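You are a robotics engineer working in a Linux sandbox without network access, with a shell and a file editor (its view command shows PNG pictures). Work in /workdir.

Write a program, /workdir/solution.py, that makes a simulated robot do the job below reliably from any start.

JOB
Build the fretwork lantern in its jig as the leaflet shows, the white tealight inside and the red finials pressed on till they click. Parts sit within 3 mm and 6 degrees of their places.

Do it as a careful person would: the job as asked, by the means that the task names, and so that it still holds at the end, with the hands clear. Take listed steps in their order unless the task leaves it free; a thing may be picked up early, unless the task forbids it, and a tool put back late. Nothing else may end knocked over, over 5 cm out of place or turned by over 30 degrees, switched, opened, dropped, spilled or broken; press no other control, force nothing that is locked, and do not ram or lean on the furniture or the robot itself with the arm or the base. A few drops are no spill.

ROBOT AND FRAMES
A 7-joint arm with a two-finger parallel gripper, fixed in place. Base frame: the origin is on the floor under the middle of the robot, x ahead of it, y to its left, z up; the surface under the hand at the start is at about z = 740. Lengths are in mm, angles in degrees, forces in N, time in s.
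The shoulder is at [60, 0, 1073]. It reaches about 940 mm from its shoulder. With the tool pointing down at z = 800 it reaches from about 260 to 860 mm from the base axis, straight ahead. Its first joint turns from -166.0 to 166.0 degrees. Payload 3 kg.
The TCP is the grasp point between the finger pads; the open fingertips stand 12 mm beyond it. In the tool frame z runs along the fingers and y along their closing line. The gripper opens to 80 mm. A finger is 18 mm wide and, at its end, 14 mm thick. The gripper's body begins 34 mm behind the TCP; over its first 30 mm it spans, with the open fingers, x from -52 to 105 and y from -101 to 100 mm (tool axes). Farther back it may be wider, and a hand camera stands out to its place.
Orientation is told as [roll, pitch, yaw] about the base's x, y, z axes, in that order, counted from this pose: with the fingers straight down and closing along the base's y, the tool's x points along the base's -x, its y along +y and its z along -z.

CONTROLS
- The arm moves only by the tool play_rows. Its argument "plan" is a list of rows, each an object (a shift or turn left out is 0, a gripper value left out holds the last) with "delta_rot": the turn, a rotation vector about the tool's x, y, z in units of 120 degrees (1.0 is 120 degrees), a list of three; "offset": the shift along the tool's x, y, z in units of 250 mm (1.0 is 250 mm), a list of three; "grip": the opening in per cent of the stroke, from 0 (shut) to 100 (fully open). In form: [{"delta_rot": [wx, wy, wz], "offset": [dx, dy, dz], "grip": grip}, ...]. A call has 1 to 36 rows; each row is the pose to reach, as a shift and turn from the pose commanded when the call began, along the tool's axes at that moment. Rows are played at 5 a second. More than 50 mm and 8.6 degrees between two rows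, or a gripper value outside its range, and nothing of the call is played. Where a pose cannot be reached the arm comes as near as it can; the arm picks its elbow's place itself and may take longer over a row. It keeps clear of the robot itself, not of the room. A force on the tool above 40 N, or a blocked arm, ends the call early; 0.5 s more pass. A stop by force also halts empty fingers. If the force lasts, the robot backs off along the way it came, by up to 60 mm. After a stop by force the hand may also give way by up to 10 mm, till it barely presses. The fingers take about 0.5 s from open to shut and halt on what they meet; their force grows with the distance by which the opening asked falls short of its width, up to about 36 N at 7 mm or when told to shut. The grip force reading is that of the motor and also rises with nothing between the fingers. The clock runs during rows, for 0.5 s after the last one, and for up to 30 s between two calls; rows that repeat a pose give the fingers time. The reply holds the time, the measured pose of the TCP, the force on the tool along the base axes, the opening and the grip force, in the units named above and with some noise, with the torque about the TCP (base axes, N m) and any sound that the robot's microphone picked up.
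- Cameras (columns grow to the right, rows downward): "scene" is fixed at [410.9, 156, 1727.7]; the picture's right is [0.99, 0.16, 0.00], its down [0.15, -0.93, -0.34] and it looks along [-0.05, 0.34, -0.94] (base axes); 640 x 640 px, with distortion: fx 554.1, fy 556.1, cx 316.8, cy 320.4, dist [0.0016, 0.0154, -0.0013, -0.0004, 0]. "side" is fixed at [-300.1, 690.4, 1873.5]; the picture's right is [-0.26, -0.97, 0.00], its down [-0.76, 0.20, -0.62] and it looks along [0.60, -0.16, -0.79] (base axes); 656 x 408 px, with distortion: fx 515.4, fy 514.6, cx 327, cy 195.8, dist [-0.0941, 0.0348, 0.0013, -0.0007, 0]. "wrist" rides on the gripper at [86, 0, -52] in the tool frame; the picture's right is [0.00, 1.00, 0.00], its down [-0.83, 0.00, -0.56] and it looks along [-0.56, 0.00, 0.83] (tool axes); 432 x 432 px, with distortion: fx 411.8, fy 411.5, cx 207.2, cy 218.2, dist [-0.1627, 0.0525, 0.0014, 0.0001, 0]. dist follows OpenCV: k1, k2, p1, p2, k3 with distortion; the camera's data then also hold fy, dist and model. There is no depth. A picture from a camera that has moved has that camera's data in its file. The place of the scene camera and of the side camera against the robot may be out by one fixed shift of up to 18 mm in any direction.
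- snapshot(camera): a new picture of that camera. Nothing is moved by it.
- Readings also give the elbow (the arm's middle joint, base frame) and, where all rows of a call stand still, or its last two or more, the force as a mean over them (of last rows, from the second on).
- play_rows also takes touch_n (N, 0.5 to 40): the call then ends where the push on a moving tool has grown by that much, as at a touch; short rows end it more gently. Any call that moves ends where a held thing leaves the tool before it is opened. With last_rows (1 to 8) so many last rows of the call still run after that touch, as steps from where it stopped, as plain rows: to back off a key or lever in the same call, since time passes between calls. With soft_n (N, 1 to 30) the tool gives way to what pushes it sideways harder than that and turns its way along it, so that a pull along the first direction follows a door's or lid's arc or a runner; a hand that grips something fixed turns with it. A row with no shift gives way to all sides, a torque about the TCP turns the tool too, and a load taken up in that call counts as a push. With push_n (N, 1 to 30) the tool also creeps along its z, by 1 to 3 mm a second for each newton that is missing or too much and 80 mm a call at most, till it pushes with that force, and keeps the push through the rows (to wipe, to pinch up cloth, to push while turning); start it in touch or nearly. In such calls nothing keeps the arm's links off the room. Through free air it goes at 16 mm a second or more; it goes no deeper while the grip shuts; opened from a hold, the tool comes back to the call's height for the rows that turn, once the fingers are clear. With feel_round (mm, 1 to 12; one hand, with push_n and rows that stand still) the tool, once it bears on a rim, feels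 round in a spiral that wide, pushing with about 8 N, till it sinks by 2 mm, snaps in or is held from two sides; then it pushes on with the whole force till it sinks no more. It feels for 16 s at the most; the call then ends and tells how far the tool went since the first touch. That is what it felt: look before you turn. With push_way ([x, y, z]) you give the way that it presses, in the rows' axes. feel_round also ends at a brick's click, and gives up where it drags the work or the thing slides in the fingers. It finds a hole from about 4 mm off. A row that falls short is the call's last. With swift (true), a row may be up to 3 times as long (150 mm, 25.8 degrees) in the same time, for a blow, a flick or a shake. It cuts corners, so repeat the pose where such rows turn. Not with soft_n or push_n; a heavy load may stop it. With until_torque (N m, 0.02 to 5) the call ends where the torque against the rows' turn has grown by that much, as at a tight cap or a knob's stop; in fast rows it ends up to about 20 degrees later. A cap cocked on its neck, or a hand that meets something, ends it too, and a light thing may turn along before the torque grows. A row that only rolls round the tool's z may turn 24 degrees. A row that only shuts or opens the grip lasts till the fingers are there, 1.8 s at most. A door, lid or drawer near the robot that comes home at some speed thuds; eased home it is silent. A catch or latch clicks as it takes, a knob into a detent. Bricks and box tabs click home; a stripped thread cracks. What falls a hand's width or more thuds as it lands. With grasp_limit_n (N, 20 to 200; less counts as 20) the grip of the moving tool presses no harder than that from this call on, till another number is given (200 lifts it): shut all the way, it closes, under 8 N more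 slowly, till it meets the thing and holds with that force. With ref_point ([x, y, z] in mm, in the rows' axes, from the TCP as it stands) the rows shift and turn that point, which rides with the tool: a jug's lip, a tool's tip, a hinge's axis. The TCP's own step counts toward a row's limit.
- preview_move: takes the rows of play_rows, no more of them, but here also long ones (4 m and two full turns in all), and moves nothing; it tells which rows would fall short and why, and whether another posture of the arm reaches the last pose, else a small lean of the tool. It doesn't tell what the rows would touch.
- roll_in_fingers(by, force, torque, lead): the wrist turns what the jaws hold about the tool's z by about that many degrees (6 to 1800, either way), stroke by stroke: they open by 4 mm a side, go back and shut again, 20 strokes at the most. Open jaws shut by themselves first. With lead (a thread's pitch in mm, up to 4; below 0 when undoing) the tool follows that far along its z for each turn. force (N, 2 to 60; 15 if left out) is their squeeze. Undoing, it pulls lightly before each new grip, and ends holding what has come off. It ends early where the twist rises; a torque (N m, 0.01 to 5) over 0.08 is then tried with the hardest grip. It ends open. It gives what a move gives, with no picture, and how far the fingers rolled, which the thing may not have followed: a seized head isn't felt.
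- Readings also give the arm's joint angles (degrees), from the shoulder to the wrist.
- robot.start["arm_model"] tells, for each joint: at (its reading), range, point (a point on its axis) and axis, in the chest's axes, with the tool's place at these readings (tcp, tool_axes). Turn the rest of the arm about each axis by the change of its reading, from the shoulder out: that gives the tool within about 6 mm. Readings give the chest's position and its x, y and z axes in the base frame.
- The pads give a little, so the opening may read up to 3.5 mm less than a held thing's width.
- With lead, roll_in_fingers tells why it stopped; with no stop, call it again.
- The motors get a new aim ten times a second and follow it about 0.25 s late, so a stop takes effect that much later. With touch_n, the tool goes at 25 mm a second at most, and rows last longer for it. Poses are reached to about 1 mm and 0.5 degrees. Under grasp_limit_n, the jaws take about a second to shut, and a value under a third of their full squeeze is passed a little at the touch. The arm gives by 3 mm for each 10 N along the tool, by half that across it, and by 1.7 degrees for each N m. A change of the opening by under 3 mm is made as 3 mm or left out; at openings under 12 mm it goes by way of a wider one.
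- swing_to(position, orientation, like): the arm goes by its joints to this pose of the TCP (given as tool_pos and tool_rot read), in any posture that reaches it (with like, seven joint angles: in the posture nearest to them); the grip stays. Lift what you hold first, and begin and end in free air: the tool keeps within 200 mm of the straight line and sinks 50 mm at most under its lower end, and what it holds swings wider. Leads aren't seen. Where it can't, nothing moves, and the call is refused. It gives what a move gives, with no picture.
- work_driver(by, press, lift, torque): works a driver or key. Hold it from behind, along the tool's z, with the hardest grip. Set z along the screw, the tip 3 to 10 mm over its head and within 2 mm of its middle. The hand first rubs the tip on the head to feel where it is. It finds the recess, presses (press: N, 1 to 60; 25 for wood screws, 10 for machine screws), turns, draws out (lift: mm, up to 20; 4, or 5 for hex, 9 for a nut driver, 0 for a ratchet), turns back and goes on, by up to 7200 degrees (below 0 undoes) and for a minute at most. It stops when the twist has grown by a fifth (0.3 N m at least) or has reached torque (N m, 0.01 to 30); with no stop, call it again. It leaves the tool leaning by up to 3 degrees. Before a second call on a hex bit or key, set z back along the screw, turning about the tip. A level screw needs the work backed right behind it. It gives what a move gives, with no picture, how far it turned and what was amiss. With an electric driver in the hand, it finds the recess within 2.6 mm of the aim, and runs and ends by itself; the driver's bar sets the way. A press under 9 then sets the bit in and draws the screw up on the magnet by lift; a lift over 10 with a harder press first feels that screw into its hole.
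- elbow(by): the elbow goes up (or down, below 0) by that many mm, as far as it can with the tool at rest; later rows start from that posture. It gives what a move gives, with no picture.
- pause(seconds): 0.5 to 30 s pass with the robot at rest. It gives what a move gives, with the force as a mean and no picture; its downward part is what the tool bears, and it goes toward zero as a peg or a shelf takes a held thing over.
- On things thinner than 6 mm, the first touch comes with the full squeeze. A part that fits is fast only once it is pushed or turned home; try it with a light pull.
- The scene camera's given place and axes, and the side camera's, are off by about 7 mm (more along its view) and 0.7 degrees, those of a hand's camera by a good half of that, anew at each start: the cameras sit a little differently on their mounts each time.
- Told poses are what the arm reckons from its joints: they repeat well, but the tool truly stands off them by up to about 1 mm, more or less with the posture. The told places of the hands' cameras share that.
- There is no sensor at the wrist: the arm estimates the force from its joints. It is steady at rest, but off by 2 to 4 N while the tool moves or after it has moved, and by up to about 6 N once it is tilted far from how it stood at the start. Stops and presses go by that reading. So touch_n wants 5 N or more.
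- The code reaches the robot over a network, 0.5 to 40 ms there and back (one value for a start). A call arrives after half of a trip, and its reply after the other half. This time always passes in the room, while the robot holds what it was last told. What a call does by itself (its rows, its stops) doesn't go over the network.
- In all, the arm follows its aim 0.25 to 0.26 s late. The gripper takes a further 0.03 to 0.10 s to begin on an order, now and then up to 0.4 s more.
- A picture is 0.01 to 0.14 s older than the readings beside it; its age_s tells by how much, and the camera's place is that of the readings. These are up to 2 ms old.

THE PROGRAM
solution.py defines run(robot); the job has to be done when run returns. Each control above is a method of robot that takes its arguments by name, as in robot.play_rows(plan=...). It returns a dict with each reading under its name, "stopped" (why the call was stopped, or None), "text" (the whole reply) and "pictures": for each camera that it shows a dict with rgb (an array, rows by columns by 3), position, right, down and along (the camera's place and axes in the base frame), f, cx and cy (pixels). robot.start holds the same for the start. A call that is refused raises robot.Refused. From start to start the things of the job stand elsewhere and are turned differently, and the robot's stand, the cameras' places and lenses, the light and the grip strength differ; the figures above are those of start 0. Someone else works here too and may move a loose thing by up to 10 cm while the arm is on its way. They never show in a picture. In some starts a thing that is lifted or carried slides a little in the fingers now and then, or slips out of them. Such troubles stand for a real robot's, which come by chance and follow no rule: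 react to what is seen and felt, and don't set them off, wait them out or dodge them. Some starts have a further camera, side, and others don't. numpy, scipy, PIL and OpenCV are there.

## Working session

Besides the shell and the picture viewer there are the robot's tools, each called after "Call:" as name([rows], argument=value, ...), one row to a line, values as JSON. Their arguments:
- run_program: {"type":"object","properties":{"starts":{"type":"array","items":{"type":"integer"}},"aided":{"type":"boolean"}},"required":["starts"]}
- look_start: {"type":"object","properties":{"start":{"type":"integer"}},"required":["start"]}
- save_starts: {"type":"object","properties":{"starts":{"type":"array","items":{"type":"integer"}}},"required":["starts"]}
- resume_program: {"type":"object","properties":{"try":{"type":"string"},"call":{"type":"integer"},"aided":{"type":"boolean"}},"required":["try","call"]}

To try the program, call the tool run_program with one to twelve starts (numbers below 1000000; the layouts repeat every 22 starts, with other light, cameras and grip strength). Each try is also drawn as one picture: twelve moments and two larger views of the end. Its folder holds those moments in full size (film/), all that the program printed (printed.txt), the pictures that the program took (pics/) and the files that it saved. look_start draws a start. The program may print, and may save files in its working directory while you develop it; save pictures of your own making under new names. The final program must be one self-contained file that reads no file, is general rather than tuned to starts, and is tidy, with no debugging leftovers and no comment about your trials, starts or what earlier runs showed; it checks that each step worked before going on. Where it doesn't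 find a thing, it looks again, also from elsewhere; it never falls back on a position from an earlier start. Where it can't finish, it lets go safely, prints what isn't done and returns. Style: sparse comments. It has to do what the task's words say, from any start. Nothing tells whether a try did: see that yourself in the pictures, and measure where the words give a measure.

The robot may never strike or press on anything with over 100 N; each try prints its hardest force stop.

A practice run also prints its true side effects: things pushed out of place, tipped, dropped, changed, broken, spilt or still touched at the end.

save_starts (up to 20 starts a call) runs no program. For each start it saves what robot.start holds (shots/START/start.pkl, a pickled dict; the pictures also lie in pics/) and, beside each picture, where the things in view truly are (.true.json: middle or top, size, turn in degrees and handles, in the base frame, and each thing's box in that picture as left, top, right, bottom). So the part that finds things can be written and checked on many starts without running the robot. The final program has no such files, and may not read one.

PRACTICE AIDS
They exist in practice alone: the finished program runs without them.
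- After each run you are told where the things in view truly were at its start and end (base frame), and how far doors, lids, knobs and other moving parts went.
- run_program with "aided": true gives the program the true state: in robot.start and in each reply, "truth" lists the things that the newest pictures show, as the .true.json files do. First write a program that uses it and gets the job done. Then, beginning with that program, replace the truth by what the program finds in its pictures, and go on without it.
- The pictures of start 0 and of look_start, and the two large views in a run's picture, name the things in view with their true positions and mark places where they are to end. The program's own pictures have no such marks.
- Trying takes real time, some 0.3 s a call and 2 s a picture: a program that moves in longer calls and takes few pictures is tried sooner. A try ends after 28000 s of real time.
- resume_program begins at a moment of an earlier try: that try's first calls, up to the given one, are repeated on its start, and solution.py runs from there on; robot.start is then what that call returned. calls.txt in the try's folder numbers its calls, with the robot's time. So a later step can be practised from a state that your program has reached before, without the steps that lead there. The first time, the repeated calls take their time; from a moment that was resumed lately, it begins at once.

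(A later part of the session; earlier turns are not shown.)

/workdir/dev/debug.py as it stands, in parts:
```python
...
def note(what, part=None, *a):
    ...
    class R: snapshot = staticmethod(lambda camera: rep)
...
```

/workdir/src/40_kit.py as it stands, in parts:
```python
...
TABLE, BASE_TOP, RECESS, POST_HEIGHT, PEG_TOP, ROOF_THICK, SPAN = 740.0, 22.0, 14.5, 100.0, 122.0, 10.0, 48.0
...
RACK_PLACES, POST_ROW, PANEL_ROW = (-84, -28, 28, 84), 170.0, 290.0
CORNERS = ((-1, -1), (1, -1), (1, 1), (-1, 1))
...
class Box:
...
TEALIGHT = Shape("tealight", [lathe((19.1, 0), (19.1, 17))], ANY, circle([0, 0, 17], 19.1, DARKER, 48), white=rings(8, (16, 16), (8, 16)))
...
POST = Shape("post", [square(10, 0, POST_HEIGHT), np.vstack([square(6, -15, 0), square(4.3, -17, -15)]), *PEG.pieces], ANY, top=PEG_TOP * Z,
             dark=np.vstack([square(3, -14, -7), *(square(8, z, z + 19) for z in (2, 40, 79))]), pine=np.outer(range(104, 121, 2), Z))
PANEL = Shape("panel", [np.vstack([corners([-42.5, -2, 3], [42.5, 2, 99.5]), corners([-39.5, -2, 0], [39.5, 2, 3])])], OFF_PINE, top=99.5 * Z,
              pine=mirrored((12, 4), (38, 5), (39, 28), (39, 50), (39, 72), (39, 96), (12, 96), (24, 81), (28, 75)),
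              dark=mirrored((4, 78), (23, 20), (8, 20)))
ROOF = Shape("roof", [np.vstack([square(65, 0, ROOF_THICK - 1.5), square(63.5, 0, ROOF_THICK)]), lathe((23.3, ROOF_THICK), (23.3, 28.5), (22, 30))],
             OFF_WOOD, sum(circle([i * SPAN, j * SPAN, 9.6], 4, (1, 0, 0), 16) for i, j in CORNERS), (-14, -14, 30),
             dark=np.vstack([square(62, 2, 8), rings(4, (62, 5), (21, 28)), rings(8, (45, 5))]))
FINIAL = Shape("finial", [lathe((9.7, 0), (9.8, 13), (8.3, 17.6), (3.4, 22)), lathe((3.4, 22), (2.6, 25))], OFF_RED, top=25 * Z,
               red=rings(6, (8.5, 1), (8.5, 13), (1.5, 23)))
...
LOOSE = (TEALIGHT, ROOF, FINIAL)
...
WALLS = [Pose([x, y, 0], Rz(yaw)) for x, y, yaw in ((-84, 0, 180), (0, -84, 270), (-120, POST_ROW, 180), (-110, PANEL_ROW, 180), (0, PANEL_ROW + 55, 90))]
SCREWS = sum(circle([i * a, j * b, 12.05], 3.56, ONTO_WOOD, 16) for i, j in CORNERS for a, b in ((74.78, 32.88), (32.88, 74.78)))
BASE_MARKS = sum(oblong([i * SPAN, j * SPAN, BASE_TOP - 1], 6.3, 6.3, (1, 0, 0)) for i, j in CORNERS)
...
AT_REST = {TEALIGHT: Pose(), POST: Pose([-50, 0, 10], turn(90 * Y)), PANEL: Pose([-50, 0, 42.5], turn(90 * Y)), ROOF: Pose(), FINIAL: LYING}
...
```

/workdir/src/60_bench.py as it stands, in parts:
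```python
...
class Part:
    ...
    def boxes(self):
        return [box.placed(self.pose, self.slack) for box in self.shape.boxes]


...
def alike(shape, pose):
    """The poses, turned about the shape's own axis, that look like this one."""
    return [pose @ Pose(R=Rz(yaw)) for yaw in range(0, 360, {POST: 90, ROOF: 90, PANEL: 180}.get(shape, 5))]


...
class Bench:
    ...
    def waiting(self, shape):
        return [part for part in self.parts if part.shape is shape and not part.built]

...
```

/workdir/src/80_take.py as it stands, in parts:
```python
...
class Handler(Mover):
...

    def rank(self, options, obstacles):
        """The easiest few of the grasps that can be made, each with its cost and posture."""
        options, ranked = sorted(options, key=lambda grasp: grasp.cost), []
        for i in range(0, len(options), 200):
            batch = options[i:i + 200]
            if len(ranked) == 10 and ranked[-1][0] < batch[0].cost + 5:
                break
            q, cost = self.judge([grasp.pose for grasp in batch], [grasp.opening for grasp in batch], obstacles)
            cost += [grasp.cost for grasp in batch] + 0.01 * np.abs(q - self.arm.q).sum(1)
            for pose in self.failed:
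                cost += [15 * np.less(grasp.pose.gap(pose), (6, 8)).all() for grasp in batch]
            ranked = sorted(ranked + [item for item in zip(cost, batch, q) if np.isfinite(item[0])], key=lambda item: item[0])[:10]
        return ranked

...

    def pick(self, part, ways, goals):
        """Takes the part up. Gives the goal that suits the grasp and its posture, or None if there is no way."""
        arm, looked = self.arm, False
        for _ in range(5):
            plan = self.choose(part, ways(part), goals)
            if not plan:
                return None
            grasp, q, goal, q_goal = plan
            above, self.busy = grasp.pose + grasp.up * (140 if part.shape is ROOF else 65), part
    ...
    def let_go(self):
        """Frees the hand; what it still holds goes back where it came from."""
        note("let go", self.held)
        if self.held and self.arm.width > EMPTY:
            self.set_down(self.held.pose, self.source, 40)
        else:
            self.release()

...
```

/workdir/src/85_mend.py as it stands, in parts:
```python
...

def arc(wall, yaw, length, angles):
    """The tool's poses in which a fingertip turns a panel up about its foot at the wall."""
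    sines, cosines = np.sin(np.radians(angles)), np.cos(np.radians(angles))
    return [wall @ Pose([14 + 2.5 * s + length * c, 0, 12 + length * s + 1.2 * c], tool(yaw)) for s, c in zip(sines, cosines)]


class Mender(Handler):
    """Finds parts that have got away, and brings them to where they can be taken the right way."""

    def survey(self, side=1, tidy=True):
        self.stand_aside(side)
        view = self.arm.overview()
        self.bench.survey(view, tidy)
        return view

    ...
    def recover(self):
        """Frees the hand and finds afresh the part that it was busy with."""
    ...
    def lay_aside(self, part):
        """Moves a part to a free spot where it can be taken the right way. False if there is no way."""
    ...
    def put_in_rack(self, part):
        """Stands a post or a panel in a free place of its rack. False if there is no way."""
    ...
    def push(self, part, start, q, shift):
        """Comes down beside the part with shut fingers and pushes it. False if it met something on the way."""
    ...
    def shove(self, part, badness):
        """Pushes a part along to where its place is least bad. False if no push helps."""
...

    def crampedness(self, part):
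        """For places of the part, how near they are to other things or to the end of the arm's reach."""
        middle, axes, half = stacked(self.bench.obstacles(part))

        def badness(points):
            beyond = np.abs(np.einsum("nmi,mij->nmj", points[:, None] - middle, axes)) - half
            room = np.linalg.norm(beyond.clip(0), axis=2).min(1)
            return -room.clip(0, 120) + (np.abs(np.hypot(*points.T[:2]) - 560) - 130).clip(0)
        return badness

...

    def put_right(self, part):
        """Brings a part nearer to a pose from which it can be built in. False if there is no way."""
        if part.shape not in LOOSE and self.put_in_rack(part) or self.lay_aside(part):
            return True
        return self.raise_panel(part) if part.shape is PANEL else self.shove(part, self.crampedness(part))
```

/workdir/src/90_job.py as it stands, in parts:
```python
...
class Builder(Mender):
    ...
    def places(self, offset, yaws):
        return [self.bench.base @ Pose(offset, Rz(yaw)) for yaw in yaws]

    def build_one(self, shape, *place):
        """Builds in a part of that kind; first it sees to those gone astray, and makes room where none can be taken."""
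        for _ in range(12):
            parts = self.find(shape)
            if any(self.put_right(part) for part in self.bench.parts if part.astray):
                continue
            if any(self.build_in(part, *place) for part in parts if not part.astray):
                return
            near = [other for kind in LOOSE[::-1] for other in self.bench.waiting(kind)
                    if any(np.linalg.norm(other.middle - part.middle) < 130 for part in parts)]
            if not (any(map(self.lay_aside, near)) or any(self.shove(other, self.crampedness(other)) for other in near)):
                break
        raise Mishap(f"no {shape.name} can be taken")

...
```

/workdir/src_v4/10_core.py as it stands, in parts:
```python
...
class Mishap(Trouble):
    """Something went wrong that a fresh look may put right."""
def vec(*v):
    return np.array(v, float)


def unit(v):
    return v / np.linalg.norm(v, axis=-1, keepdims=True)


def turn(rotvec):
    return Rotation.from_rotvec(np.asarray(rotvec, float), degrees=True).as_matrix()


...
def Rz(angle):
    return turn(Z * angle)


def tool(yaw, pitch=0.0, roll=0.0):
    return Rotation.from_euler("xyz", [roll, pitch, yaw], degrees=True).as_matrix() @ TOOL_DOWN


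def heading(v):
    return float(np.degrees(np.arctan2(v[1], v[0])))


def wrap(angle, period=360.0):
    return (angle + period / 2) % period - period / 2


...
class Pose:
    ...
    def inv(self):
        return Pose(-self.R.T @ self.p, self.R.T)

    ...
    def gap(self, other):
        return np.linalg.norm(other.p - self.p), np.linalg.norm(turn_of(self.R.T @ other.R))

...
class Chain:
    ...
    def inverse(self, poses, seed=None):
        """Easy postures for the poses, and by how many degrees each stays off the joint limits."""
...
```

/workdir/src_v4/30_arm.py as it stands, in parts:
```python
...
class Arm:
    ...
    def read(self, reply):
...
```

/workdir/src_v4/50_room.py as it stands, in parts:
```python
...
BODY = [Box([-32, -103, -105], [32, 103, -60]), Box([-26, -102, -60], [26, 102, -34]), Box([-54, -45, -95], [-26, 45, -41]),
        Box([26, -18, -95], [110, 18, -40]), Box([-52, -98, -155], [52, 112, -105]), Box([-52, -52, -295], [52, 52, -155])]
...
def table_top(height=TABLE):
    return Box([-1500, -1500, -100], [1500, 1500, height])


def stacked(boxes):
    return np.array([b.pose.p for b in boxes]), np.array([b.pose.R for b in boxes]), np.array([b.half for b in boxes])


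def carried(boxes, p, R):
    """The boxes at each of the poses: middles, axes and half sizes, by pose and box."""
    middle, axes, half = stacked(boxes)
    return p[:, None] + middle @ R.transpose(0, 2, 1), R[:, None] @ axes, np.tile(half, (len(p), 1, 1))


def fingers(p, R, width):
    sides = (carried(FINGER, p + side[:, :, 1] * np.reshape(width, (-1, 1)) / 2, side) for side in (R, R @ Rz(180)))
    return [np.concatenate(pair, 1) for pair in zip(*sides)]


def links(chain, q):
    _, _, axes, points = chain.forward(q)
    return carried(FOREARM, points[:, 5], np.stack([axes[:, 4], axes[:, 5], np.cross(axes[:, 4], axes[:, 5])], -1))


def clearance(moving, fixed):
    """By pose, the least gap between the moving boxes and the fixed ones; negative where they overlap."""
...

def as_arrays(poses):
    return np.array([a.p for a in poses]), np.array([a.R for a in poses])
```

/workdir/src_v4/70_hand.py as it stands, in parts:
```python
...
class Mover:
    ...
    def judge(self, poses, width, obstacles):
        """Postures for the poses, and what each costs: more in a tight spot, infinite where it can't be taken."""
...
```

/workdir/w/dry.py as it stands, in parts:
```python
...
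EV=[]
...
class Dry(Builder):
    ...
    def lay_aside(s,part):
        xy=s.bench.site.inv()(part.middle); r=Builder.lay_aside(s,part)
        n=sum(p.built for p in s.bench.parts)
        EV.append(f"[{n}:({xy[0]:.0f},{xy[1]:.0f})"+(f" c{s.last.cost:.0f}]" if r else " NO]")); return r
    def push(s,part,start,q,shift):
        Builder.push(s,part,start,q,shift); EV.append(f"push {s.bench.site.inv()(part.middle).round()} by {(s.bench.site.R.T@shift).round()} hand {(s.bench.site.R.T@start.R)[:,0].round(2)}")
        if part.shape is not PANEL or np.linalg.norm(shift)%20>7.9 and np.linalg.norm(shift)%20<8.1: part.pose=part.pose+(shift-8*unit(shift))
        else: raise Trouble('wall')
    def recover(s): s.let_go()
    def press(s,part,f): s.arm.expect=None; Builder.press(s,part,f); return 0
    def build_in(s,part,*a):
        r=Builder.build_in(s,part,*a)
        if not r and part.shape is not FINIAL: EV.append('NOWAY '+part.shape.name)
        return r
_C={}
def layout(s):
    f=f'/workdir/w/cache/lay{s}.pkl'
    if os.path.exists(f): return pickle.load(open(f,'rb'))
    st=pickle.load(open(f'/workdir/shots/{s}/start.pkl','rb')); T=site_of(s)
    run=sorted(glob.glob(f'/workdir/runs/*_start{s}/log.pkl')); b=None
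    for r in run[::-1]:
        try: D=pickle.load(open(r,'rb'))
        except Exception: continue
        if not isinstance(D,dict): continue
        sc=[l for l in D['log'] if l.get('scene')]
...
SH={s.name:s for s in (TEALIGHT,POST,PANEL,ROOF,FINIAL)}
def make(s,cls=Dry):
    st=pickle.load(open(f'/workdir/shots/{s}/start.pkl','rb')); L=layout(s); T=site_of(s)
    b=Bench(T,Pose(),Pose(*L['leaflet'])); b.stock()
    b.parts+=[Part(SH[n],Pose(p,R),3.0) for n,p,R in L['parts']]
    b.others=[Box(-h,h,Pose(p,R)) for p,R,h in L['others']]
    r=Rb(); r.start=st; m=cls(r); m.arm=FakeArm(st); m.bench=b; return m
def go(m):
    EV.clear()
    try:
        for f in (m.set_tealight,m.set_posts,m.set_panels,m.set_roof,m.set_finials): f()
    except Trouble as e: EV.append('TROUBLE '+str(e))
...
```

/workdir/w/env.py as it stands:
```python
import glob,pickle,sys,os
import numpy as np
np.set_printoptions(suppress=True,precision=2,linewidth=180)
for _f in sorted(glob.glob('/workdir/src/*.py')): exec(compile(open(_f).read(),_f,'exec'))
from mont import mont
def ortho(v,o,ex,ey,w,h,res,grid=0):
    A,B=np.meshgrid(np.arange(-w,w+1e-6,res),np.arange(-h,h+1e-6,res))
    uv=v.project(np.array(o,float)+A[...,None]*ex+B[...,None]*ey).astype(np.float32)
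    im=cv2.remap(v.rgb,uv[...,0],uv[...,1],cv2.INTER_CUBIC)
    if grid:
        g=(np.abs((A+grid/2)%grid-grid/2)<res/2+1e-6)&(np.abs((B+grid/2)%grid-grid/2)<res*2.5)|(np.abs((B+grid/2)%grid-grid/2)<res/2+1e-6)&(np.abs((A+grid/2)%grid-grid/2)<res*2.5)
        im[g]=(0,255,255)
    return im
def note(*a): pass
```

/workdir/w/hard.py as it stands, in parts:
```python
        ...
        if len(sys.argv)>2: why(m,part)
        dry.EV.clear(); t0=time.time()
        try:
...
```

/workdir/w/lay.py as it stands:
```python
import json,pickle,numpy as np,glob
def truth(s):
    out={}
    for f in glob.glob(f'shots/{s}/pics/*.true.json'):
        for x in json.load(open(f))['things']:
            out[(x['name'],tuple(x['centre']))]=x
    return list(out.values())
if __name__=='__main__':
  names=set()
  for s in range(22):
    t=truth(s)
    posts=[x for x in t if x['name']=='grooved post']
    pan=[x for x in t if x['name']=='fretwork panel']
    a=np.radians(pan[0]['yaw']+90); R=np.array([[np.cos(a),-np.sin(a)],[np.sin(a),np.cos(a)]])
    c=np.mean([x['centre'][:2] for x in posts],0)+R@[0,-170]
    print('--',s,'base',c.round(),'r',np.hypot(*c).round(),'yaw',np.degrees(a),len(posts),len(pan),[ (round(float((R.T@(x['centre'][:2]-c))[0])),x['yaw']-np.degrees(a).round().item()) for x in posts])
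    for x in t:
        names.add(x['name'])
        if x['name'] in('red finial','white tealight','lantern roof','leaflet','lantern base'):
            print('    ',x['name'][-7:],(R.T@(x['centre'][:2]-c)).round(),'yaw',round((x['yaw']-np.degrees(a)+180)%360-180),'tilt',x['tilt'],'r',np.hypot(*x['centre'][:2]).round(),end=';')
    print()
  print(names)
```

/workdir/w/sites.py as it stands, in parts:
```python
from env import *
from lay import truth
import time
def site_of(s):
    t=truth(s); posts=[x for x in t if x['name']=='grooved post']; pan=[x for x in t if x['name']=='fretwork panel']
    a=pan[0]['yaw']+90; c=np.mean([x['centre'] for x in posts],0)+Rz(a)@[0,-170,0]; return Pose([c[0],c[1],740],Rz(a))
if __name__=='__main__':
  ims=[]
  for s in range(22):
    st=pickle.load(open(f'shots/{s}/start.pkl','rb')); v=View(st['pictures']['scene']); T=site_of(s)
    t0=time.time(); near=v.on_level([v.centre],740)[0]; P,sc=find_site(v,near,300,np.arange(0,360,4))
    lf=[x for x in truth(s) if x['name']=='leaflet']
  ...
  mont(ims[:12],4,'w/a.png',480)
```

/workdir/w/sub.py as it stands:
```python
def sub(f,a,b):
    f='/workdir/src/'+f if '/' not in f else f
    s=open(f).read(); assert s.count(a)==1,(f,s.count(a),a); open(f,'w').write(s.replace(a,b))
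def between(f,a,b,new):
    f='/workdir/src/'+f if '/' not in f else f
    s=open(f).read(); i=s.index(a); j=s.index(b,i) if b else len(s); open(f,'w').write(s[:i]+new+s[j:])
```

```bash
cd /workdir/w && python3 - <<'EOF'
from sub import *
M,T,J='85_mend.py','80_take.py','90_job.py'
between(T,'    def rank(','    def pick(','''    def rank(self, options, obstacles, count=10):
        """The easiest few of the grasps that can be made, each with its cost and posture."""
        options, ranked = sorted(options, key=lambda grasp: grasp.cost), []
        for i in range(0, len(options), 200):
            batch = options[i:i + 200]
            if len(ranked) == count and ranked[-1][0] < batch[0].cost + 5:
                break
            q, cost = self.judge([grasp.pose for grasp in batch], [grasp.opening for grasp in batch], obstacles)
            cost += [grasp.cost for grasp in batch] + 0.01 * np.abs(q - self.arm.q).sum(1)
            for pose in self.failed:
                cost += [15 * np.less(grasp.pose.gap(pose), (6, 8)).all() for grasp in batch]
            ranked = sorted(ranked + [item for item in zip(cost, batch, q) if np.isfinite(item[0])], key=lambda item: item[0])[:count]
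        return ranked

    def choose(self, part, options, goals):
        """The easiest grasp that also serves for one of the goals. Gives it with its posture, the goal, and that posture."""
        obstacles, moves = self.bench.obstacles(part), [goal @ part.pose.inv() for goal in goals]
        options = [grasp for grasp in options if any(move.R[2] @ grasp.pose.R[:, 2] < -0.35 for move in moves)]
        for count in (10, 150):
            pairs = [(*item, move) for item in self.rank(options, obstacles, count) for move in moves]
            if not pairs:
                return None
            cost, grasp, q, move = zip(*pairs)
            q_goal, total = self.judge([by @ way.centred + way.drop * Z for way, by in zip(grasp, move)], [way.width + 10 for way in grasp], obstacles)
            total += cost + 0.015 * np.abs(q_goal - q).sum(1)
            i = total.argmin()
            if np.isfinite(total[i]):
                return grasp[i], q[i], move[i] @ part.pose, q_goal[i]

''')
sub(M,'''        if part.shape not in LOOSE and self.put_in_rack(part) or self.lay_aside(part):
            return True
''','''        if self.lay_aside(part) if part.shape in LOOSE else self.put_in_rack(part) or self.lay_aside(part) and self.put_in_rack(part):
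            return True
''')
EOF
cd ..; cat > w/strays.py <<'EOF'
# dry put_right on synthetic strays: strays.py shape layouts n
import dry,sys,time,collections
from dry import *
shape=SH[sys.argv[1]]; rng=np.random.default_rng(int(sys.argv[4]) if len(sys.argv)>4 else 0); C=collections.Counter()
for s in eval(sys.argv[2]):
    for _ in range(int(sys.argv[3])):
        m=make(s); b=m.bench; k=rng.integers(4)
        # build up to the k-th part of the shape
        def built(part,pose): part.pose,part.built,part.slack=pose,True,0.5
        built(b.waiting(TEALIGHT)[0],m.places([0,0,RECESS],[0])[0])
        for kk in (1,0,2,3)[:k if shape is POST else 4]: built(b.waiting(POST)[-1],m.places([CORNERS[kk][0]*SPAN,CORNERS[kk][1]*SPAN,BASE_TOP],[90*kk])[0])
        for yaw in (-90,0,180,90)[:0 if shape is POST else k if shape is PANEL else 4]: built(b.waiting(PANEL)[-1],m.places(Rz(yaw)@vec(SPAN,0,BASE_TOP),[yaw+90])[0])
        if shape is FINIAL: built(b.waiting(ROOF)[0],m.places([0,0,122],[0])[0])
        part=b.waiting(shape)[-1]; part.astray=True
        while True:
            rest=AT_REST[shape] if shape is not PANEL else Pose([0,50,2],turn(90*X))
            if len(sys.argv)>5: rest=[AT_REST[PANEL],Pose(),Pose([0,0,99.5],turn(180*Y))][rng.integers(3)]
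            part.pose=b.site@Pose([rng.uniform(-220,190),rng.uniform(-150,400),0],Rz(rng.uniform(0,360)))@rest
            if clearance(carried(shape.boxes,*as_arrays([part.pose])),b.obstacles(part))[0]>0: break
        at=b.site.inv()(part.middle).round(); yaw=round(heading((b.site.R.T@part.pose.R)[:,2])); EV.clear(); t0=time.time()
        try:
            for n in range(8):
                r=m.put_right(part)
                if not r or not part.astray: break
            res='ok' if not part.astray else 'STUCK' if not r else 'LOOP'
        except Trouble as e: res=str(e)
        C[res]+=1
        if res not in('ok','wall') or 'push' in str(EV) and shape is not PANEL: print(s,k,at,yaw,res,' '.join(e.split(' hand')[0] for e in EV if 'NO]' not in e)[:200],round(time.time()-t0),flush=True)
print(C)
EOF
python3 w/strays.py post "range(0,22,2)" 5 & python3 w/strays.py panel "range(0,22,2)" 3 > /tmp/o2; wait; cat /tmp/o2
```

```text
0 2 [188. 372.  10.] 166 STUCK  1
0 3 [160. 382.  10.] 5 STUCK  1
6 2 [ 140. -102.   10.] -105 STUCK  1
6 1 [117. 390.  10.] -56 STUCK  1
8 0 [182. 386.  10.] -179 STUCK  1
8 1 [134. 236.  10.] 106 STUCK  1
10 3 [154. 303.  10.] 64 STUCK  0
12 2 [ 12. 392.  10.] 154 STUCK  1
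12 2 [-56. 384.  10.] 26 ok push [-56. 384.  10.] by [-25. -12.   0.] push [-74. 375.  10.] by [-79. -38.   0.] [3:(-146,340) c2] 2
14 1 [106.  32.  10.] 88 ok push [106.  32.  10.] by [  -4. -148.    0.] [2:(102,-107) c6] 2
16 1 [185. 300.  10.] 45 STUCK  0
18 0 [161. -18.  10.] 97 STUCK  0
Counter({'ok': 45, 'STUCK': 10})
0 2 [-199.   73.    2.] -19 STUCK  0
2 2 [160. 383.   2.] -85 STUCK  0
4 0 [182. 377.   2.] -36 STUCK  0
4 3 [-168.  326.    2.] -69 STUCK  0
4 1 [-151.   68.    2.] -122 STUCK push [-151.   68.    2.] by [15. 24.  0.] 1
8 3 [187. 358.   2.] -35 STUCK  0
10 1 [183. 310.   2.] -170 STUCK  0
12 1 [148. 378.   2.] 127 STUCK  0
18 0 [-138. -131.    2.] -95 STUCK push [-138. -131.    2.] by [  9. 108.   0.] 1
18 3 [186. 355.   2.] 14 STUCK  0
Counter({'wall': 23, 'STUCK': 10})/workdir/src/75_grasp.py:75: RuntimeWarning: invalid value encountered in arcsin
  roll, down = np.degrees(np.arcsin(abs(across[2]))), unit(across[2] * across - Z)
/workdir/src/75_grasp.py:75: RuntimeWarning: invalid value encountered in arcsin
  roll, down = np.degrees(np.arcsin(abs(across[2]))), unit(across[2] * across - Z)
```

```bash
cd /workdir/w && python3 - <<'EOF'
from sub import *
M='85_mend.py'
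sub('75_grasp.py','np.degrees(np.arcsin(abs(across[2]))), unit(across[2] * across - Z)','np.degrees(np.arcsin(min(abs(across[2]), 1))), unit(across[2] * across - Z + 1e-9)')
between('40_kit.py','WALLS =','SCREWS =','''WALLS = [(Pose([x, y, 0], Rz(yaw)), half) for x, y, yaw, half in (
    (-84, 0, 180, 45), (0, -84, 270, 45), (-120, POST_ROW, 180, 22), (-110, PANEL_ROW, 180, 55), (0, PANEL_ROW + 55, 90, 110))]
''')
sub('50_room.py','def as_arrays','''def distances(points, boxes):
    """For each point, how far it is from the nearest of the boxes."""
    middle, axes, half = stacked(boxes)
    beyond = np.abs(np.einsum("nmi,mij->nmj", points[:, None] - middle, axes)) - half
    return np.linalg.norm(beyond.clip(0), axis=2).min(1)


def as_arrays''')
between(M,'def arc(','class Mender','''def arc(wall, yaw, length, angles):
    """The tool's poses in which the edge of a fingertip turns a panel up about its foot at the wall."""
    return [wall @ Pose(Rz(angle)[:2].dot([length, -2.5, 0]) @ [X, Z] + 1.2 * Z, turn(np.interp(angle, (15, 45), (0, 20)) * Y)) @ Pose([14, 0, 12], tool(yaw))
            for angle in angles]


''')
between(M,'def arc(','class Mender','''def arc(wall, yaw, length, angles):
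    """The tool's poses in which the edge of a fingertip turns a panel up about its foot at the wall."""
    edges = [Pose([length * np.cos(a) + 2.5 * np.sin(a), 0, length * np.sin(a) + 1.2 * np.cos(a)], turn(lean * Y))
             for a, lean in zip(np.radians(angles), np.interp(angles, (15, 45), (0, 20)))]
    return [wall @ edge @ Pose([14, 0, 12], tool(yaw)) for edge in edges]


''')
between(M,'    def crampedness','    def put_right','''    def make_room(self, part):
        """Pushes a part away from other things, within easy reach. False if no push helps."""
        obstacles = self.bench.obstacles(part)
        return self.shove(part, lambda points: (np.abs(np.hypot(*points.T[:2]) - 560) - 130).clip(0) - distances(points, obstacles).clip(0, 120))

    def side_to_raise(self, part, wall):
        """The hand's turn and posture in which it can raise a panel at that wall, or None."""
        for yaw in (90, 270):
            q, cost = self.judge(arc(wall, yaw, 150, [0]) + arc(wall, yaw, 85, range(0, 91, 10)), 0, self.bench.obstacles(part))
            if np.isfinite(cost).all() and np.abs(np.diff(q[:, 6])).max() < 90:
                return yaw, q[0]

    def raise_panel(self, part):
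        """Works a panel that lies flat toward a side of the jig or a rack, and there turns it up on edge. False if there is no way."""
        arm, zones = self.arm, []
        for wall, half in WALLS:
            wall = self.bench.site @ wall
            ahead, aside, height = wall.inv()(part.middle)
            here = wall @ Pose([0, aside, 0])
            side = 0 < ahead < 112 and abs(aside) < half - 6 and height < 6 and self.side_to_raise(part, here)
            if side:
                break
            if self.side_to_raise(part, wall):
                zones.append(Box([70, 20 - half, 0], [90, half - 20, 200], wall))
        else:
            return bool(zones) and self.shove(part, lambda points: distances(points, zones))
        yaw, q = side
        start, end = (arc(here, yaw, length, [0])[0] for length in (here.inv()(part.pose(PANEL.pieces[0]))[:, 0].max() + 8, 80))
        self.push(part, start, q, end.p - start.p)
        length = here.inv()(arm.pose.p)[0] - 14
        note("at wall", part, length, wrap(part.pose.yaw - wall.yaw, 90))
        if abs(wrap(part.pose.yaw - wall.yaw, 90)) < 12 and length < 103:
            arm.move(*arc(here, yaw, length - 1.3, np.arange(2.5, 91, 2.5)), rest=2)
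            arm.move(arm.aim + 6 * Z, step=1)
        self.recover()
        return True

''')
sub(M,'self.shove(part, self.crampedness(part))','self.make_room(part)')
sub('90_job.py','any(self.shove(other, self.crampedness(other)) for other in near)','any(map(self.make_room, near))')
EOF
cd ..; python3 w/strays.py panel "range(1,22,2)" 4 & python3 w/strays.py panel "range(0,22,2)" 4 > /tmp/o2; wait; cat /tmp/o2
```

```text
1 3 [-109. -127.    2.] -84 STUCK push [-109. -127.    2.] by [-3. 28.  0.] 1
1 0 [189. 389.   2.] 157 STUCK  0
3 1 [182. 377.   2.] -36 STUCK  0
5 3 [173. 359.   2.] 179 STUCK  0
5 3 [-190. -111.    2.] -137 STUCK push [-190. -111.    2.] by [35. 33.  0.] 1
7 2 [175. 290.   2.] 83 STUCK  0
7 2 [-182.   65.    2.] -63 STUCK push [-182.   65.    2.] by [ 21. -43.   0.] 1
9 3 [187. 358.   2.] -35 STUCK  0
11 2 [-203.  -43.    2.] -110 STUCK push [-203.  -43.    2.] by [30. 83.  0.] 1
11 0 [183. 310.   2.] -170 STUCK  0
11 0 [-189.  153.    2.] -21 STUCK  0
13 1 [148. 378.   2.] 127 STUCK  0
15 0 [-186.   28.    2.] -116 STUCK push [-186.   28.    2.] by [ 25. -12.   0.] 1
15 3 [  54. -146.    2.] -24 STUCK  0
17 1 [-214.   54.    2.] 30 STUCK push [-214.   54.    2.] by [76. 44.  0.] 1
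19 3 [ -81. -150.    2.] 84 STUCK push [ -81. -150.    2.] by [28. -3.  0.] push [ -61. -152.    2.] by [48. -5.  0.] 2
21 1 [-164.  -88.    2.] 98 STUCK  0
21 1 [-143. -100.    2.] 30 STUCK push [-143. -100.    2.] by [-44.  76.   0.] push [-183.  -31.    2.] by [24. 14.  0.] 2
21 2 [-212.  -20.    2.] -137 STUCK push [-212.  -20.    2.] by [49. 47.  0.] 1
Counter({'wall': 25, 'STUCK': 19})
2 2 [160. 383.   2.] -85 STUCK  0
4 1 [-151.   68.    2.] -122 STUCK push [-151.   68.    2.] by [-26. -41.   0.] push [-173.   34.    2.] by [ 24. -15.   0.] 2
6 1 [-150.   65.    2.] -179 STUCK push [-150.   65.    2.] by [  1. -48.   0.] 1
8 2 [148. 378.   2.] 127 STUCK  0
10 1 [190. 277.   2.] -151 STUCK  0
10 2 [-186.   28.    2.] -116 STUCK push [-186.   28.    2.] by [ 25. -12.   0.] 1
14 1 [  91. -109.    2.] 47 STUCK  0
14 0 [  97. -142.    2.] 113 STUCK  0
16 2 [-215.  -61.    2.] 16 STUCK push [-215.  -61.    2.] by [65. 18.  0.] push [-157.  -44.    2.] by [-8. 27.  0.] 2
18 0 [-111. -113.    2.] -75 STUCK push [-111. -113.    2.] by [-38. 143.   0.] 1
20 0 [-206.  -77.    2.] -150 STUCK push [-206.  -77.    2.] by [24. 14.  0.] 1
Counter({'wall': 33, 'STUCK': 11})
```

```bash
cd /workdir && cat > w/t.py <<'EOF'
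from dry import *
for s in (4,10,20):
    m=make(s); b=m.bench
    def built(part,pose): part.pose,part.built,part.slack=pose,True,0.5
    for kk in range(4): built(b.waiting(POST)[-1],m.places([CORNERS[kk][0]*SPAN,CORNERS[kk][1]*SPAN,BASE_TOP],[90*kk])[0])
    b.parts=[p for p in b.parts if p.shape not in LOOSE]
    for w,h in WALLS:
      for aside in (0,h/2):
        wall=b.site@w@Pose([0,aside,0])
        for yaw in (90,270):
            P=arc(wall,yaw,150,[0])+arc(wall,yaw,85,range(0,91,10)); p,R=as_arrays(P); obs=b.obstacles()
            q,sp=m.arm.chain.inverse(P)
            print(s,w.p[:2],aside,yaw,'tips',clearance(fingers(p,R,0),obs).min().round(),'body',clearance(carried(BODY,p,R),obs+[table_top()]).round()[3:8],'spare',sp.min().round(),'wr',clearance(links(m.arm.chain,q),obs).min().round(),np.abs(np.diff(q[:,6])).max().round())
    break
EOF
python3 w/t.py
```

```text
4 [-84.   0.] 0 90 tips 26.0 body [21. 22. 21. 21. 18.] spare 26.0 wr 40.0 1.0
4 [-84.   0.] 0 270 tips 26.0 body [21. 22. 21. 21. 18.] spare 26.0 wr 40.0 1.0
4 [-84.   0.] 22.5 90 tips 25.0 body [21. 22. 21. 21. 10.] spare 26.0 wr 40.0 2.0
4 [-84.   0.] 22.5 270 tips 25.0 body [21. 22. 21. 21. 10.] spare 26.0 wr 40.0 2.0
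4 [  0. -84.] 0 90 tips 26.0 body [21. 22. 21. 21. 18.] spare 43.0 wr 12.0 6.0
4 [  0. -84.] 0 270 tips 26.0 body [21. 22. 21. 21. 18.] spare 16.0 wr 12.0 3.0
4 [  0. -84.] 22.5 90 tips 25.0 body [21. 22. 21. 21. 10.] spare 38.0 wr 18.0 5.0
4 [  0. -84.] 22.5 270 tips 25.0 body [21. 22. 21. 21. 10.] spare 15.0 wr 15.0 3.0
4 [-120.  170.] 0 90 tips 40.0 body [40. 40. 40. 40. 40.] spare 21.0 wr 40.0 2.0
4 [-120.  170.] 0 270 tips 40.0 body [40. 40. 40. 40. 40.] spare 24.0 wr 40.0 7.0
4 [-120.  170.] 11.0 90 tips 40.0 body [40. 40. 40. 40. 40.] spare 21.0 wr 40.0 2.0
4 [-120.  170.] 11.0 270 tips 40.0 body [40. 40. 40. 40. 40.] spare 24.0 wr 40.0 6.0
4 [-110.  290.] 0 90 tips 23.0 body [19. 19. 25. 37. 40.] spare 18.0 wr 40.0 1.0
4 [-110.  290.] 0 270 tips 23.0 body [19. 19. 25. 37. 40.] spare 36.0 wr 40.0 11.0
4 [-110.  290.] 27.5 90 tips 23.0 body [19. 19. 25. 37. 40.] spare 19.0 wr 40.0 1.0
4 [-110.  290.] 27.5 270 tips 23.0 body [19. 19. 25. 37. 40.] spare 33.0 wr 40.0 9.0
4 [  0. 345.] 0 90 tips 14.0 body [ 7.  8. 22. 33. 37.] spare -1.0 wr 40.0 4.0
4 [  0. 345.] 0 270 tips 14.0 body [ 7.  8. 22. 33. 37.] spare -1.0 wr 40.0 4.0
4 [  0. 345.] 55.0 90 tips 13.0 body [ 7.  8. 22. 33. 37.] spare 15.0 wr 40.0 4.0
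4 [  0. 345.] 55.0 270 tips 13.0 body [ 7.  8. 22. 33. 37.] spare 15.0 wr 40.0 4.0
```

```bash
cd /workdir && cat > w/t.py <<'EOF'
from dry import *
for s in (10,):
    m=make(s); b=m.bench
    def built(part,pose): part.pose,part.built,part.slack=pose,True,0.5
    for kk in range(4): built(b.waiting(POST)[-1],m.places([CORNERS[kk][0]*SPAN,CORNERS[kk][1]*SPAN,BASE_TOP],[90*kk])[0])
    print([(p.shape.name,b.site.inv()(p.middle).round()) for p in b.parts if p.shape in LOOSE])
    for w,h in WALLS[:1]:
      for aside in (-30,-19,0,19,30):
        wall=b.site@w@Pose([0,aside,0])
        for yaw in (90,270):
            P=arc(wall,yaw,150,[0])+arc(wall,yaw,85,range(0,91,10)); p,R=as_arrays(P); obs=b.obstacles()
            q,sp=m.arm.chain.inverse(P)
            print(s,w.p[:2],aside,yaw,'tips',clearance(fingers(p,R,0),obs).min().round(),'body',clearance(carried(BODY,p,R),obs+[table_top()]).round(),'spare',sp.min().round(),'wr',clearance(links(m.arm.chain,q),obs).min().round(),np.abs(np.diff(q[:,6])).max().round())
EOF
python3 w/t.py
```

```text
[('tealight', array([ 116., -159.,    8.])), ('roof', array([-229., -107.,    5.])), ('finial', array([ -63., -117.,   10.])), ('finial', array([100., 104.,  10.])), ('finial', array([-115., -154.,   10.])), ('finial', array([-104., -319.,   10.]))]
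10 [-84.   0.] -30 90 tips 25.0 body [40. 12. 12. 21. 22. 21. 21. 10.  7.  6.  2.] spare 14.0 wr 40.0 4.0
10 [-84.   0.] -30 270 tips 25.0 body [20. 20. 21. 21. 22. 21. 21. 10.  7.  6.  2.] spare 14.0 wr 40.0 4.0
10 [-84.   0.] -19 90 tips 25.0 body [34. 12. 12. 21. 22. 21. 21. 10.  7.  6.  2.] spare 14.0 wr 40.0 6.0
10 [-84.   0.] -19 270 tips 25.0 body [20. 20. 21. 21. 22. 21. 21. 10.  7.  6.  2.] spare 14.0 wr 40.0 6.0
10 [-84.   0.] 0 90 tips 26.0 body [26. 12. 12. 21. 22. 21. 21. 18. 18. 18. 18.] spare 15.0 wr 40.0 8.0
10 [-84.   0.] 0 270 tips 26.0 body [20. 20. 21. 21. 22. 21. 21. 18. 18. 18. 18.] spare 15.0 wr 40.0 8.0
10 [-84.   0.] 19 90 tips 9.0 body [21. 12. 12. 21. 22. 21. 21. 10.  7.  6.  2.] spare 15.0 wr 40.0 10.0
10 [-84.   0.] 19 270 tips 9.0 body [20. 20. 21. 21. 22. 21. 21. 10.  7.  6.  2.] spare 15.0 wr 40.0 10.0
10 [-84.   0.] 30 90 tips -1.0 body [21. 12. 12. 21. 22. 21. 21. 10.  7.  6.  2.] spare 16.0 wr 40.0 10.0
10 [-84.   0.] 30 270 tips -1.0 body [20. 20. 21. 21. 22. 21. 21. 10.  7.  6.  2.] spare 16.0 wr 40.0 10.0
```

```bash
cd /workdir && sed -i 's/np.interp(angles, (15, 45), (0, 20))/np.interp(angles, (15, 45, 90), (0, 20, 26))/' src/85_mend.py; python3 w/strays.py panel "range(1,22,2)" 4 & python3 w/strays.py panel "range(0,22,2)" 4 > /tmp/o2; wait; cat /tmp/o2; python3 w/hard.py "[('019_start3/',0),('019_start13/',0),('019_start14/',0),('019_start15/',0),('019_start19/',0),('019_start21/',1),('018_start3/',1),('019_start12/',0)]" 2>&1 | cut -c1-420
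```

```text
1 3 [-109. -127.    2.] -84 STUCK push [-109. -127.    2.] by [-3. 28.  0.] 1
1 0 [189. 389.   2.] 157 STUCK  0
3 1 [182. 377.   2.] -36 STUCK  0
5 3 [173. 359.   2.] 179 STUCK  0
5 3 [-190. -111.    2.] -137 STUCK push [-190. -111.    2.] by [35. 33.  0.] 1
7 2 [175. 290.   2.] 83 STUCK  0
9 3 [187. 358.   2.] -35 STUCK  1
11 0 [183. 310.   2.] -170 STUCK  0
11 0 [-189.  153.    2.] -21 STUCK  0
13 1 [148. 378.   2.] 127 STUCK  0
15 3 [  54. -146.    2.] -24 STUCK  0
17 1 [-214.   54.    2.] 30 STUCK push [-214.   54.    2.] by [76. 44.  0.] 1
21 1 [-164.  -88.    2.] 98 STUCK  0
Counter({'wall': 31, 'STUCK': 13})
2 2 [160. 383.   2.] -85 STUCK  0
8 2 [148. 378.   2.] 127 STUCK  0
10 1 [190. 277.   2.] -151 STUCK  0
14 1 [  91. -109.    2.] 47 STUCK  0
14 0 [  97. -142.    2.] 113 STUCK  0
20 0 [-206.  -77.    2.] -150 STUCK push [-206.  -77.    2.] by [24. 14.  0.] 1
Counter({'wall': 38, 'STUCK': 6})
019_start3/ 0 panel [ 98. 304.  27.] [ 0.01 -1.    0.  ]
    False True ['[6:(98,304) NO]'] 0
019_start13/ 0 panel [ 20. 123.  24.] [-0.71  0.7   0.  ]
    False True ['[8:(20,123) NO]', 'push [ 20. 123.  24.] by [-34. -34.   0.] hand [-0.71  0.7   0.  ]', '[8:(-8,94) NO]'] 1
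019_start14/ 0 panel [10.  2. 55.] [-0.02 -0.77 -0.63]
    False True ['[5:(10,2) NO]'] 0
019_start15/ 0 panel [-169.  296.    3.] [ 1.  0. -0.]
    wall ['[8:(-169,296) NO]', 'push [-169.  296.    3.] by [37. -0.  0.] hand [0. 1. 0.]'] 0
019_start19/ 0 panel [128. -25.   2.] [ 0.04  1.   -0.  ]
    False True ['[5:(128,-25) NO]'] 0
019_start21/ 1 panel [-150.  296.   16.] [0.96 0.   0.27]
    False True ['[8:(-150,296) NO]', 'push [-150.  296.   16.] by [-48.   0.   0.] hand [ 1. -0.  0.]', '[8:(-190,296) NO]'] 1
018_start3/ 1 post [  9. 108.  10.] [-0.97 -0.25  0.  ]
    False True ['[1:(9,108) NO]'] 1
019_start12/ 0 post [147. -61.  10.] [ 0.33 -0.94  0.  ]
    False True ['[1:(147,-61) NO]'] 1
```

```bash
cd /workdir && python3 - <<'EOF'
s=open('/workdir/w/dry.py').read()
a=s.index("    def push(s"); b=s.index("    def press(s")
s=s[:a]+'''    def push(s,part,start,q,shift):
        s.arm.expect=None; Builder.push(s,part,start,q,shift); b=s.bench; n=np.linalg.norm(shift)
        if abs(n%20-8)<1e-3:
            EV.append(f"push{b.site.inv()(part.middle).round()[:2]}by{(b.site.R.T@shift).round()[:2]}"); part.pose=part.pose+(shift-8*unit(shift))
            if part.shape is PANEL:
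                flat=Pose([*part.middle[:2],b.table+2],Rz(heading(part.pose.R[:,2]))@turn(90*Y)@Rz(90))@Pose(-PANEL.middle)
                if clearance(carried(PANEL.boxes,*as_arrays([flat])),b.obstacles(part))[0]>0: part.pose=flat
        else:
            way=unit(shift); foot=(start.p+shift+94*way)*vec(1,1,0)+b.table*Z
            yaw=heading(way)+90*np.round((heading(part.pose.R[:,2])-heading(way))/90); R=Rz(yaw)@turn(90*Y)@Rz(90)
            L=99.5 if abs(R[:,2]@way)>0.5 else 85; skew=abs(wrap(part.pose.yaw-yaw,90))
            s.arm.pose=s.arm.aim=start+shift-0 if 0 else Pose(start.p+shift-(L-80)*way,start.R)
            part.pose=Pose(foot-way*L/2+2*Z,R)@Pose(-PANEL.middle); s.up=(part,foot,way,L); EV.append(f'wall{b.site.inv()(foot).round()[:2]}skew{skew:.0f}')
    def recover(s):
        if getattr(s,'up',None) and s.arm.pose.p[2]>s.bench.table+60:
            part,foot,way,L=s.up; R=turn(90*np.cross(Z,way))@part.pose.R
            part.pose=min(alike(PANEL,Pose(foot-3*way+L/2*Z,R)@Pose(-PANEL.middle)),key=lambda p:p.R[2,0]); EV.append(f'RAISED{R[2,2]:.0f}')
        s.up=None; s.let_go(); s.busy=None
    def find(s,shape): return s.bench.waiting(shape)[::1 if shape in LOOSE else -1]
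'''+s[b:]
s=s.replace("EV.append(f\"[{n}:({xy[0]:.0f},{xy[1]:.0f})\"+","EV.append(f\"[{n}{part.shape.name[:2]}({xy[0]:.0f},{xy[1]:.0f})\"+")
s=s.replace("def go(m):\n    EV.clear()","def go(m,upto=5):\n    EV.clear()").replace("m.set_roof,m.set_finials): f()","m.set_roof,m.set_finials)[:upto]: f()")
open('/workdir/w/dry.py','w').write(s)
s=open('/workdir/w/hard.py').read()
s=s[:s.index("        dry.EV.clear(); t0")]+'''        t0=time.time(); dry.go(m,{POST:2,PANEL:3}.get(part.shape,5)); print('   ',part.built,' '.join(e for e in dry.EV if 'NO]' not in e),round(time.time()-t0))
'''
open('/workdir/w/hard.py','w').write(s)
s=open('/workdir/w/strays.py').read()
s=s[:s.index("        try:\n            for n in range(8)")]+'''        go(m,{POST:2,PANEL:3}.get(shape,5)); C[part.built]+=1
        if not part.built or len(sys.argv)>6: print(s,k,at,yaw,part.built,' '.join(e for e in EV if 'NO]' not in e)[:300],round(time.time()-t0),flush=True)
print(C)
'''
s=s.replace("rng.uniform(-220,190),rng.uniform(-150,400)","rng.uniform(-220,170),rng.uniform(-150,340)").replace("if len(sys.argv)>5:","if len(sys.argv)>5 and sys.argv[5]=='up':")
open('/workdir/w/strays.py','w').write(s)
EOF
python3 w/strays.py panel "range(0,22,2)" 3 1 flat all > /tmp/o2 & python3 w/hard.py "[('019_start3/',0),('019_start13/',0),('019_start14/',0),('019_start15/',0),('019_start19/',0),('019_start21/',1),('018_start3/',1),('019_start12/',0)]" 2>&1 | cut -c1-420; wait; cat /tmp/o2
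```

```text
019_start3/ 0 panel [ 98. 304.  27.] [ 0.01 -1.    0.  ]
    False TROUBLE no panel can be taken 2
019_start13/ 0 panel [ 20. 123.  24.] [-0.71  0.7   0.  ]
    False push[ 20. 123.]by[-34. -34.] TROUBLE no panel can be taken 1
019_start14/ 0 panel [10.  2. 55.] [-0.02 -0.77 -0.63]
    False TROUBLE no panel can be taken 4
019_start15/ 0 panel [-169.  296.    3.] [ 1.  0. -0.]
    True wall[-110.  296.]skew0 RAISED-1 [8pa(-113,296) c3] 3
019_start19/ 0 panel [128. -25.   2.] [ 0.04  1.   -0.  ]
    False [8fi(55,-128) c4] TROUBLE no panel can be taken 4
019_start21/ 1 panel [-150.  296.   16.] [0.96 0.   0.27]
    True push[-150.  296.]by[-48.   0.] wall[-110.  296.]skew0 RAISED-1 [8pa(-113,296) c4] 3
018_start3/ 1 post [  9. 108.  10.] [-0.97 -0.25  0.  ]
    True [3po(9,108) c8] 6
019_start12/ 0 post [147. -61.  10.] [ 0.33 -0.94  0.  ]
    False [4fi(88,-115) c4] TROUBLE no post can be taken 7
0 1 [-168.   48.    2.] -17 True [8ro(-198,-67) c0] push[-168.   48.]by[ -8. -27.] wall[-84.  28.]skew17 RAISED-1 [8pa(-87,28) c5] 6
0 2 [-157.  325.    2.] 96 True wall[-110.  325.]skew6 RAISED-0 2
0 1 [ -66. -147.    2.] 4 True push[ -66. -147.]by[48.  4.] wall[-26. -84.]skew4 RAISED-0 [6pa(-26,-87) c4] 4
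2 0 [-190.   89.    2.] -13 True push[-190.   89.]by[16. 66.] push[-176.  148.]by[-47.  11.] wall[-120.  157.]skew13 RAISED-1 [5pa(-123,157) c3] 5
2 1 [ 133. -142.    2.] 19 False [8fi(93,-260) c2] TROUBLE no panel can be taken 3
2 0 [-170.  -41.    2.] 112 False TROUBLE no panel can be taken 3
4 0 [-182.  213.    2.] 144 True push[-182.  213.]by[-28. -39.] wall[-120.  180.]skew36 RAISED1 5
4 1 [-194.  322.    2.] 142 True wall[-110.  322.]skew38 RAISED1 3
4 3 [-219.   29.    2.] -69 True push[-219.   29.]by[45. 17.] push[-182.   44.]by[ 10. -26.] wall[-84.  25.]skew21 RAISED0 [8pa(-87,25) c6] 3
6 3 [-189.  -17.    2.] 117 True wall[-84. -17.]skew27 RAISED-0 [8pa(-87,-17) c9] 2
6 1 [-143.  -31.    2.] 88 True wall[-84. -31.]skew2 RAISED-0 [6pa(-87,-31) c6] 3
6 3 [-152.   88.    2.] 45 True push[-152.   88.]by[ 20. -20.] push[-138.   74.]by[-48. -48.] wall[-84.  31.]skew45 RAISED-0 2
8 1 [-200.  256.    2.] -157 True wall[-110.  256.]skew23 RAISED1 2
8 2 [-172.  323.    2.] 159 True wall[-110.  323.]skew21 RAISED1 2
8 2 [-201.  184.    2.] 68 True wall[-120.  184.]skew22 RAISED-0 [7pa(-123,184) c2] 2
10 3 [-166.  122.    2.] 117 True push[-166.  122.]by[-30.  61.] wall[-120.  176.]skew27 RAISED-0 2
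10 2 [-182.   34.    2.] 74 True wall[-84.  34.]skew16 RAISED-0 2
10 0 [-166.   58.    2.] 103 True push[-166.   58.]by[ 10. -47.] wall[-84.  19.]skew13 RAISED-0 3
12 0 [-203.  255.    2.] -113 True wall[-110.  255.]skew23 RAISED-0 2
12 1 [-185.  258.    2.] 96 True wall[-110.  258.]skew6 RAISED0 [6pa(-113,258) c3] 3
12 1 [-182.  102.    2.] -165 True push[-182.  102.]by[-22.  85.] wall[-120.  179.]skew15 RAISED1 3
14 0 [-187.    4.    2.] 169 True wall[-84.   4.]skew11 RAISED1 3
14 3 [-191.  277.    2.] -137 True wall[-110.  277.]skew43 RAISED1 1
14 0 [-192.  155.    2.] -179 True wall[-120.  155.]skew1 RAISED1 2
16 1 [-177.  313.    2.] 153 True wall[-110.  313.]skew27 RAISED1 2
16 0 [-196.  261.    2.] -100 True wall[-110.  261.]skew10 RAISED-0 3
16 3 [-216.   82.    2.] 122 False push[-216.   82.]by[ 47. -75.] wall[-84.  14.]skew32 RAISED-0 TROUBLE no panel can be taken 2
18 3 [-199.  261.    2.] 177 True wall[-110.  261.]skew3 RAISED1 1
18 2 [-217.   63.    2.] 12 True push[-217.   63.]by[  23. -106.] push[-196.  -34.]by[47. 10.] wall[-84. -26.]skew12 RAISED-1 [7pa(-87,-26) c8] 3
18 3 [-178.  210.    2.] 33 True push[-178.  210.]by[-26.  40.] wall[-110.  244.]skew33 RAISED-1 [8pa(-113,244) c3] 2
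20 0 [-178.  104.    2.] 1 True push[-178.  104.]by[ -3. 168.] wall[-110.  264.]skew1 RAISED-1 [8pa(-113,264) c4] 5
20 0 [-169.   74.    2.] -95 False [8fi(-125,-33) c4] [8fi(-184,11) c7] push[-169.   74.]by[ -6. -68.] wall[-84.  14.]skew5 RAISED0 TROUBLE no panel can be taken 6
20 1 [-139.   85.    2.] -118 False [8fi(-125,-33) c4] [8fi(-244,39) c0] [8fi(-244,39) c0] [8fi(-244,39) c0] [8fi(-244,39) c0] [8fi(-244,39) c0] [8fi(-244,39) c0] [8fi(-244,39) c0] [8fi(-244,39) c0] [8fi(-244,39) c0] [8fi(-244,39) c0] [8fi(-244,39) c0] TROUBLE no panel can be taken 12
Counter({True: 28, False: 5})
```

```bash
cd /workdir/w && python3 - <<'EOF'
from sub import *
M='85_mend.py'
between('40_kit.py','WALLS =','SCREWS =','''WALLS = [(Pose([-120, POST_ROW, 0], Rz(180)), 22), (Pose([-110, PANEL_ROW, 0], Rz(180)), 55), (Pose([0, PANEL_ROW + 55, 0], Rz(90)), 110)]
''')
between(M,'def arc(','class Mender','''def arc(wall, yaw, length, angles):
    """The tool's poses in which the edge of a fingertip turns a panel up about its foot at the wall."""
    return [wall @ Pose([14 + length * np.cos(a) + 2.5 * np.sin(a), 0, 12 + length * np.sin(a) + 1.2 * np.cos(a)], tool(yaw))
            for a in np.radians(angles)]


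''')
sub(M,'toward a side of the jig or a rack','toward the side of a rack')
between('90_job.py','        for _ in range(12):\n            parts','        raise Mishap(f"no {shape','''        moved = []
        for _ in range(16):
            parts = self.find(shape)
            if any(self.put_right(part) for part in self.bench.parts if part.astray):
                continue
            if any(self.build_in(part, *place) for part in parts if not part.astray):
                return
            near = [other for kind in LOOSE[::-1] for other in self.bench.waiting(kind)
                    if other not in moved and any(np.linalg.norm(other.middle - part.middle) < 130 for part in parts)]
            moved.append(next(filter(self.lay_aside, near), None) or next(filter(self.make_room, near), None))
            if not moved[-1]:
                break
''')
EOF
cd ..; python3 w/strays.py panel "range(0,22,2)" 4 1 > /tmp/o2 & python3 w/strays.py panel "range(1,22,2)" 4 2; wait; cat /tmp/o2
```

```text
3 1 [-148.   74.    2.] 151 False push[-148.   74.]by[14. 24.] TROUBLE no panel can be taken 3
5 0 [-130. -118.    2.] -29 False push[-130. -118.]by[-42.  23.] TROUBLE no panel can be taken 3
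5 0 [-103. -122.    2.] -178 False [8fi(-26,-102) c24] push[-103. -122.]by[-68.  -2.] push[-163. -124.]by[-1. 28.] TROUBLE no panel can be taken 6
9 2 [-182.   64.    2.] 152 False push[-182.   64.]by[32. 60.] TROUBLE no panel can be taken 2
11 3 [-138.  -35.    2.] -6 False [8fi(-127,95) c0] TROUBLE no panel can be taken 1
13 2 [-193.   56.    2.] -115 False push[-193.   56.]by[29. 62.] TROUBLE no panel can be taken 2
13 0 [-184.   28.    2.] -109 False push[-184.   28.]by[29. 83.] TROUBLE no panel can be taken 4
21 1 [-166.  -40.    2.] -107 False push[-166.  -40.]by[ 43. 141.] TROUBLE no panel can be taken 3
Counter({True: 36, False: 8})
0 1 [-168.   48.    2.] -17 False [8ro(-198,-67) c0] push[-168.   48.]by[20. 65.] TROUBLE no panel can be taken 4
0 1 [ -66. -147.    2.] 4 False TROUBLE no panel can be taken 2
2 1 [ 133. -142.    2.] 19 False push[ 133. -142.]by[-16.  45.] TROUBLE no panel can be taken 3
2 0 [-170.  -41.    2.] 112 False TROUBLE no panel can be taken 3
2 0 [-152.  -56.    2.] 103 False TROUBLE no panel can be taken 3
2 1 [ 146. -139.    2.] -47 False TROUBLE no panel can be taken 2
4 0 [-136.   53.    2.] 77 False push[-136.   53.]by[11. 47.] TROUBLE no panel can be taken 3
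6 1 [-138.  -82.    2.] -96 False push[-138.  -82.]by[ 9. 88.] TROUBLE no panel can be taken 3
8 2 [ 105. -125.    2.] -152 False push[ 105. -125.]by[-13.  25.] [8fi(86,-223) c0] TROUBLE no panel can be taken 3
8 3 [ 119. -126.    2.] 155 False [8fi(86,-223) c0] TROUBLE no panel can be taken 1
10 1 [  84. -140.    2.] -31 False push[  84. -140.]by[35. 59.] TROUBLE no panel can be taken 2
20 2 [-169.   74.    2.] -95 False [8fi(-125,-33) c4] [8fi(-184,11) c7] push[-169.   74.]by[ 4. 48.] push[-166.  114.]by[-48.   4.] TROUBLE no panel can be taken 5
Counter({True: 32, False: 12})
```

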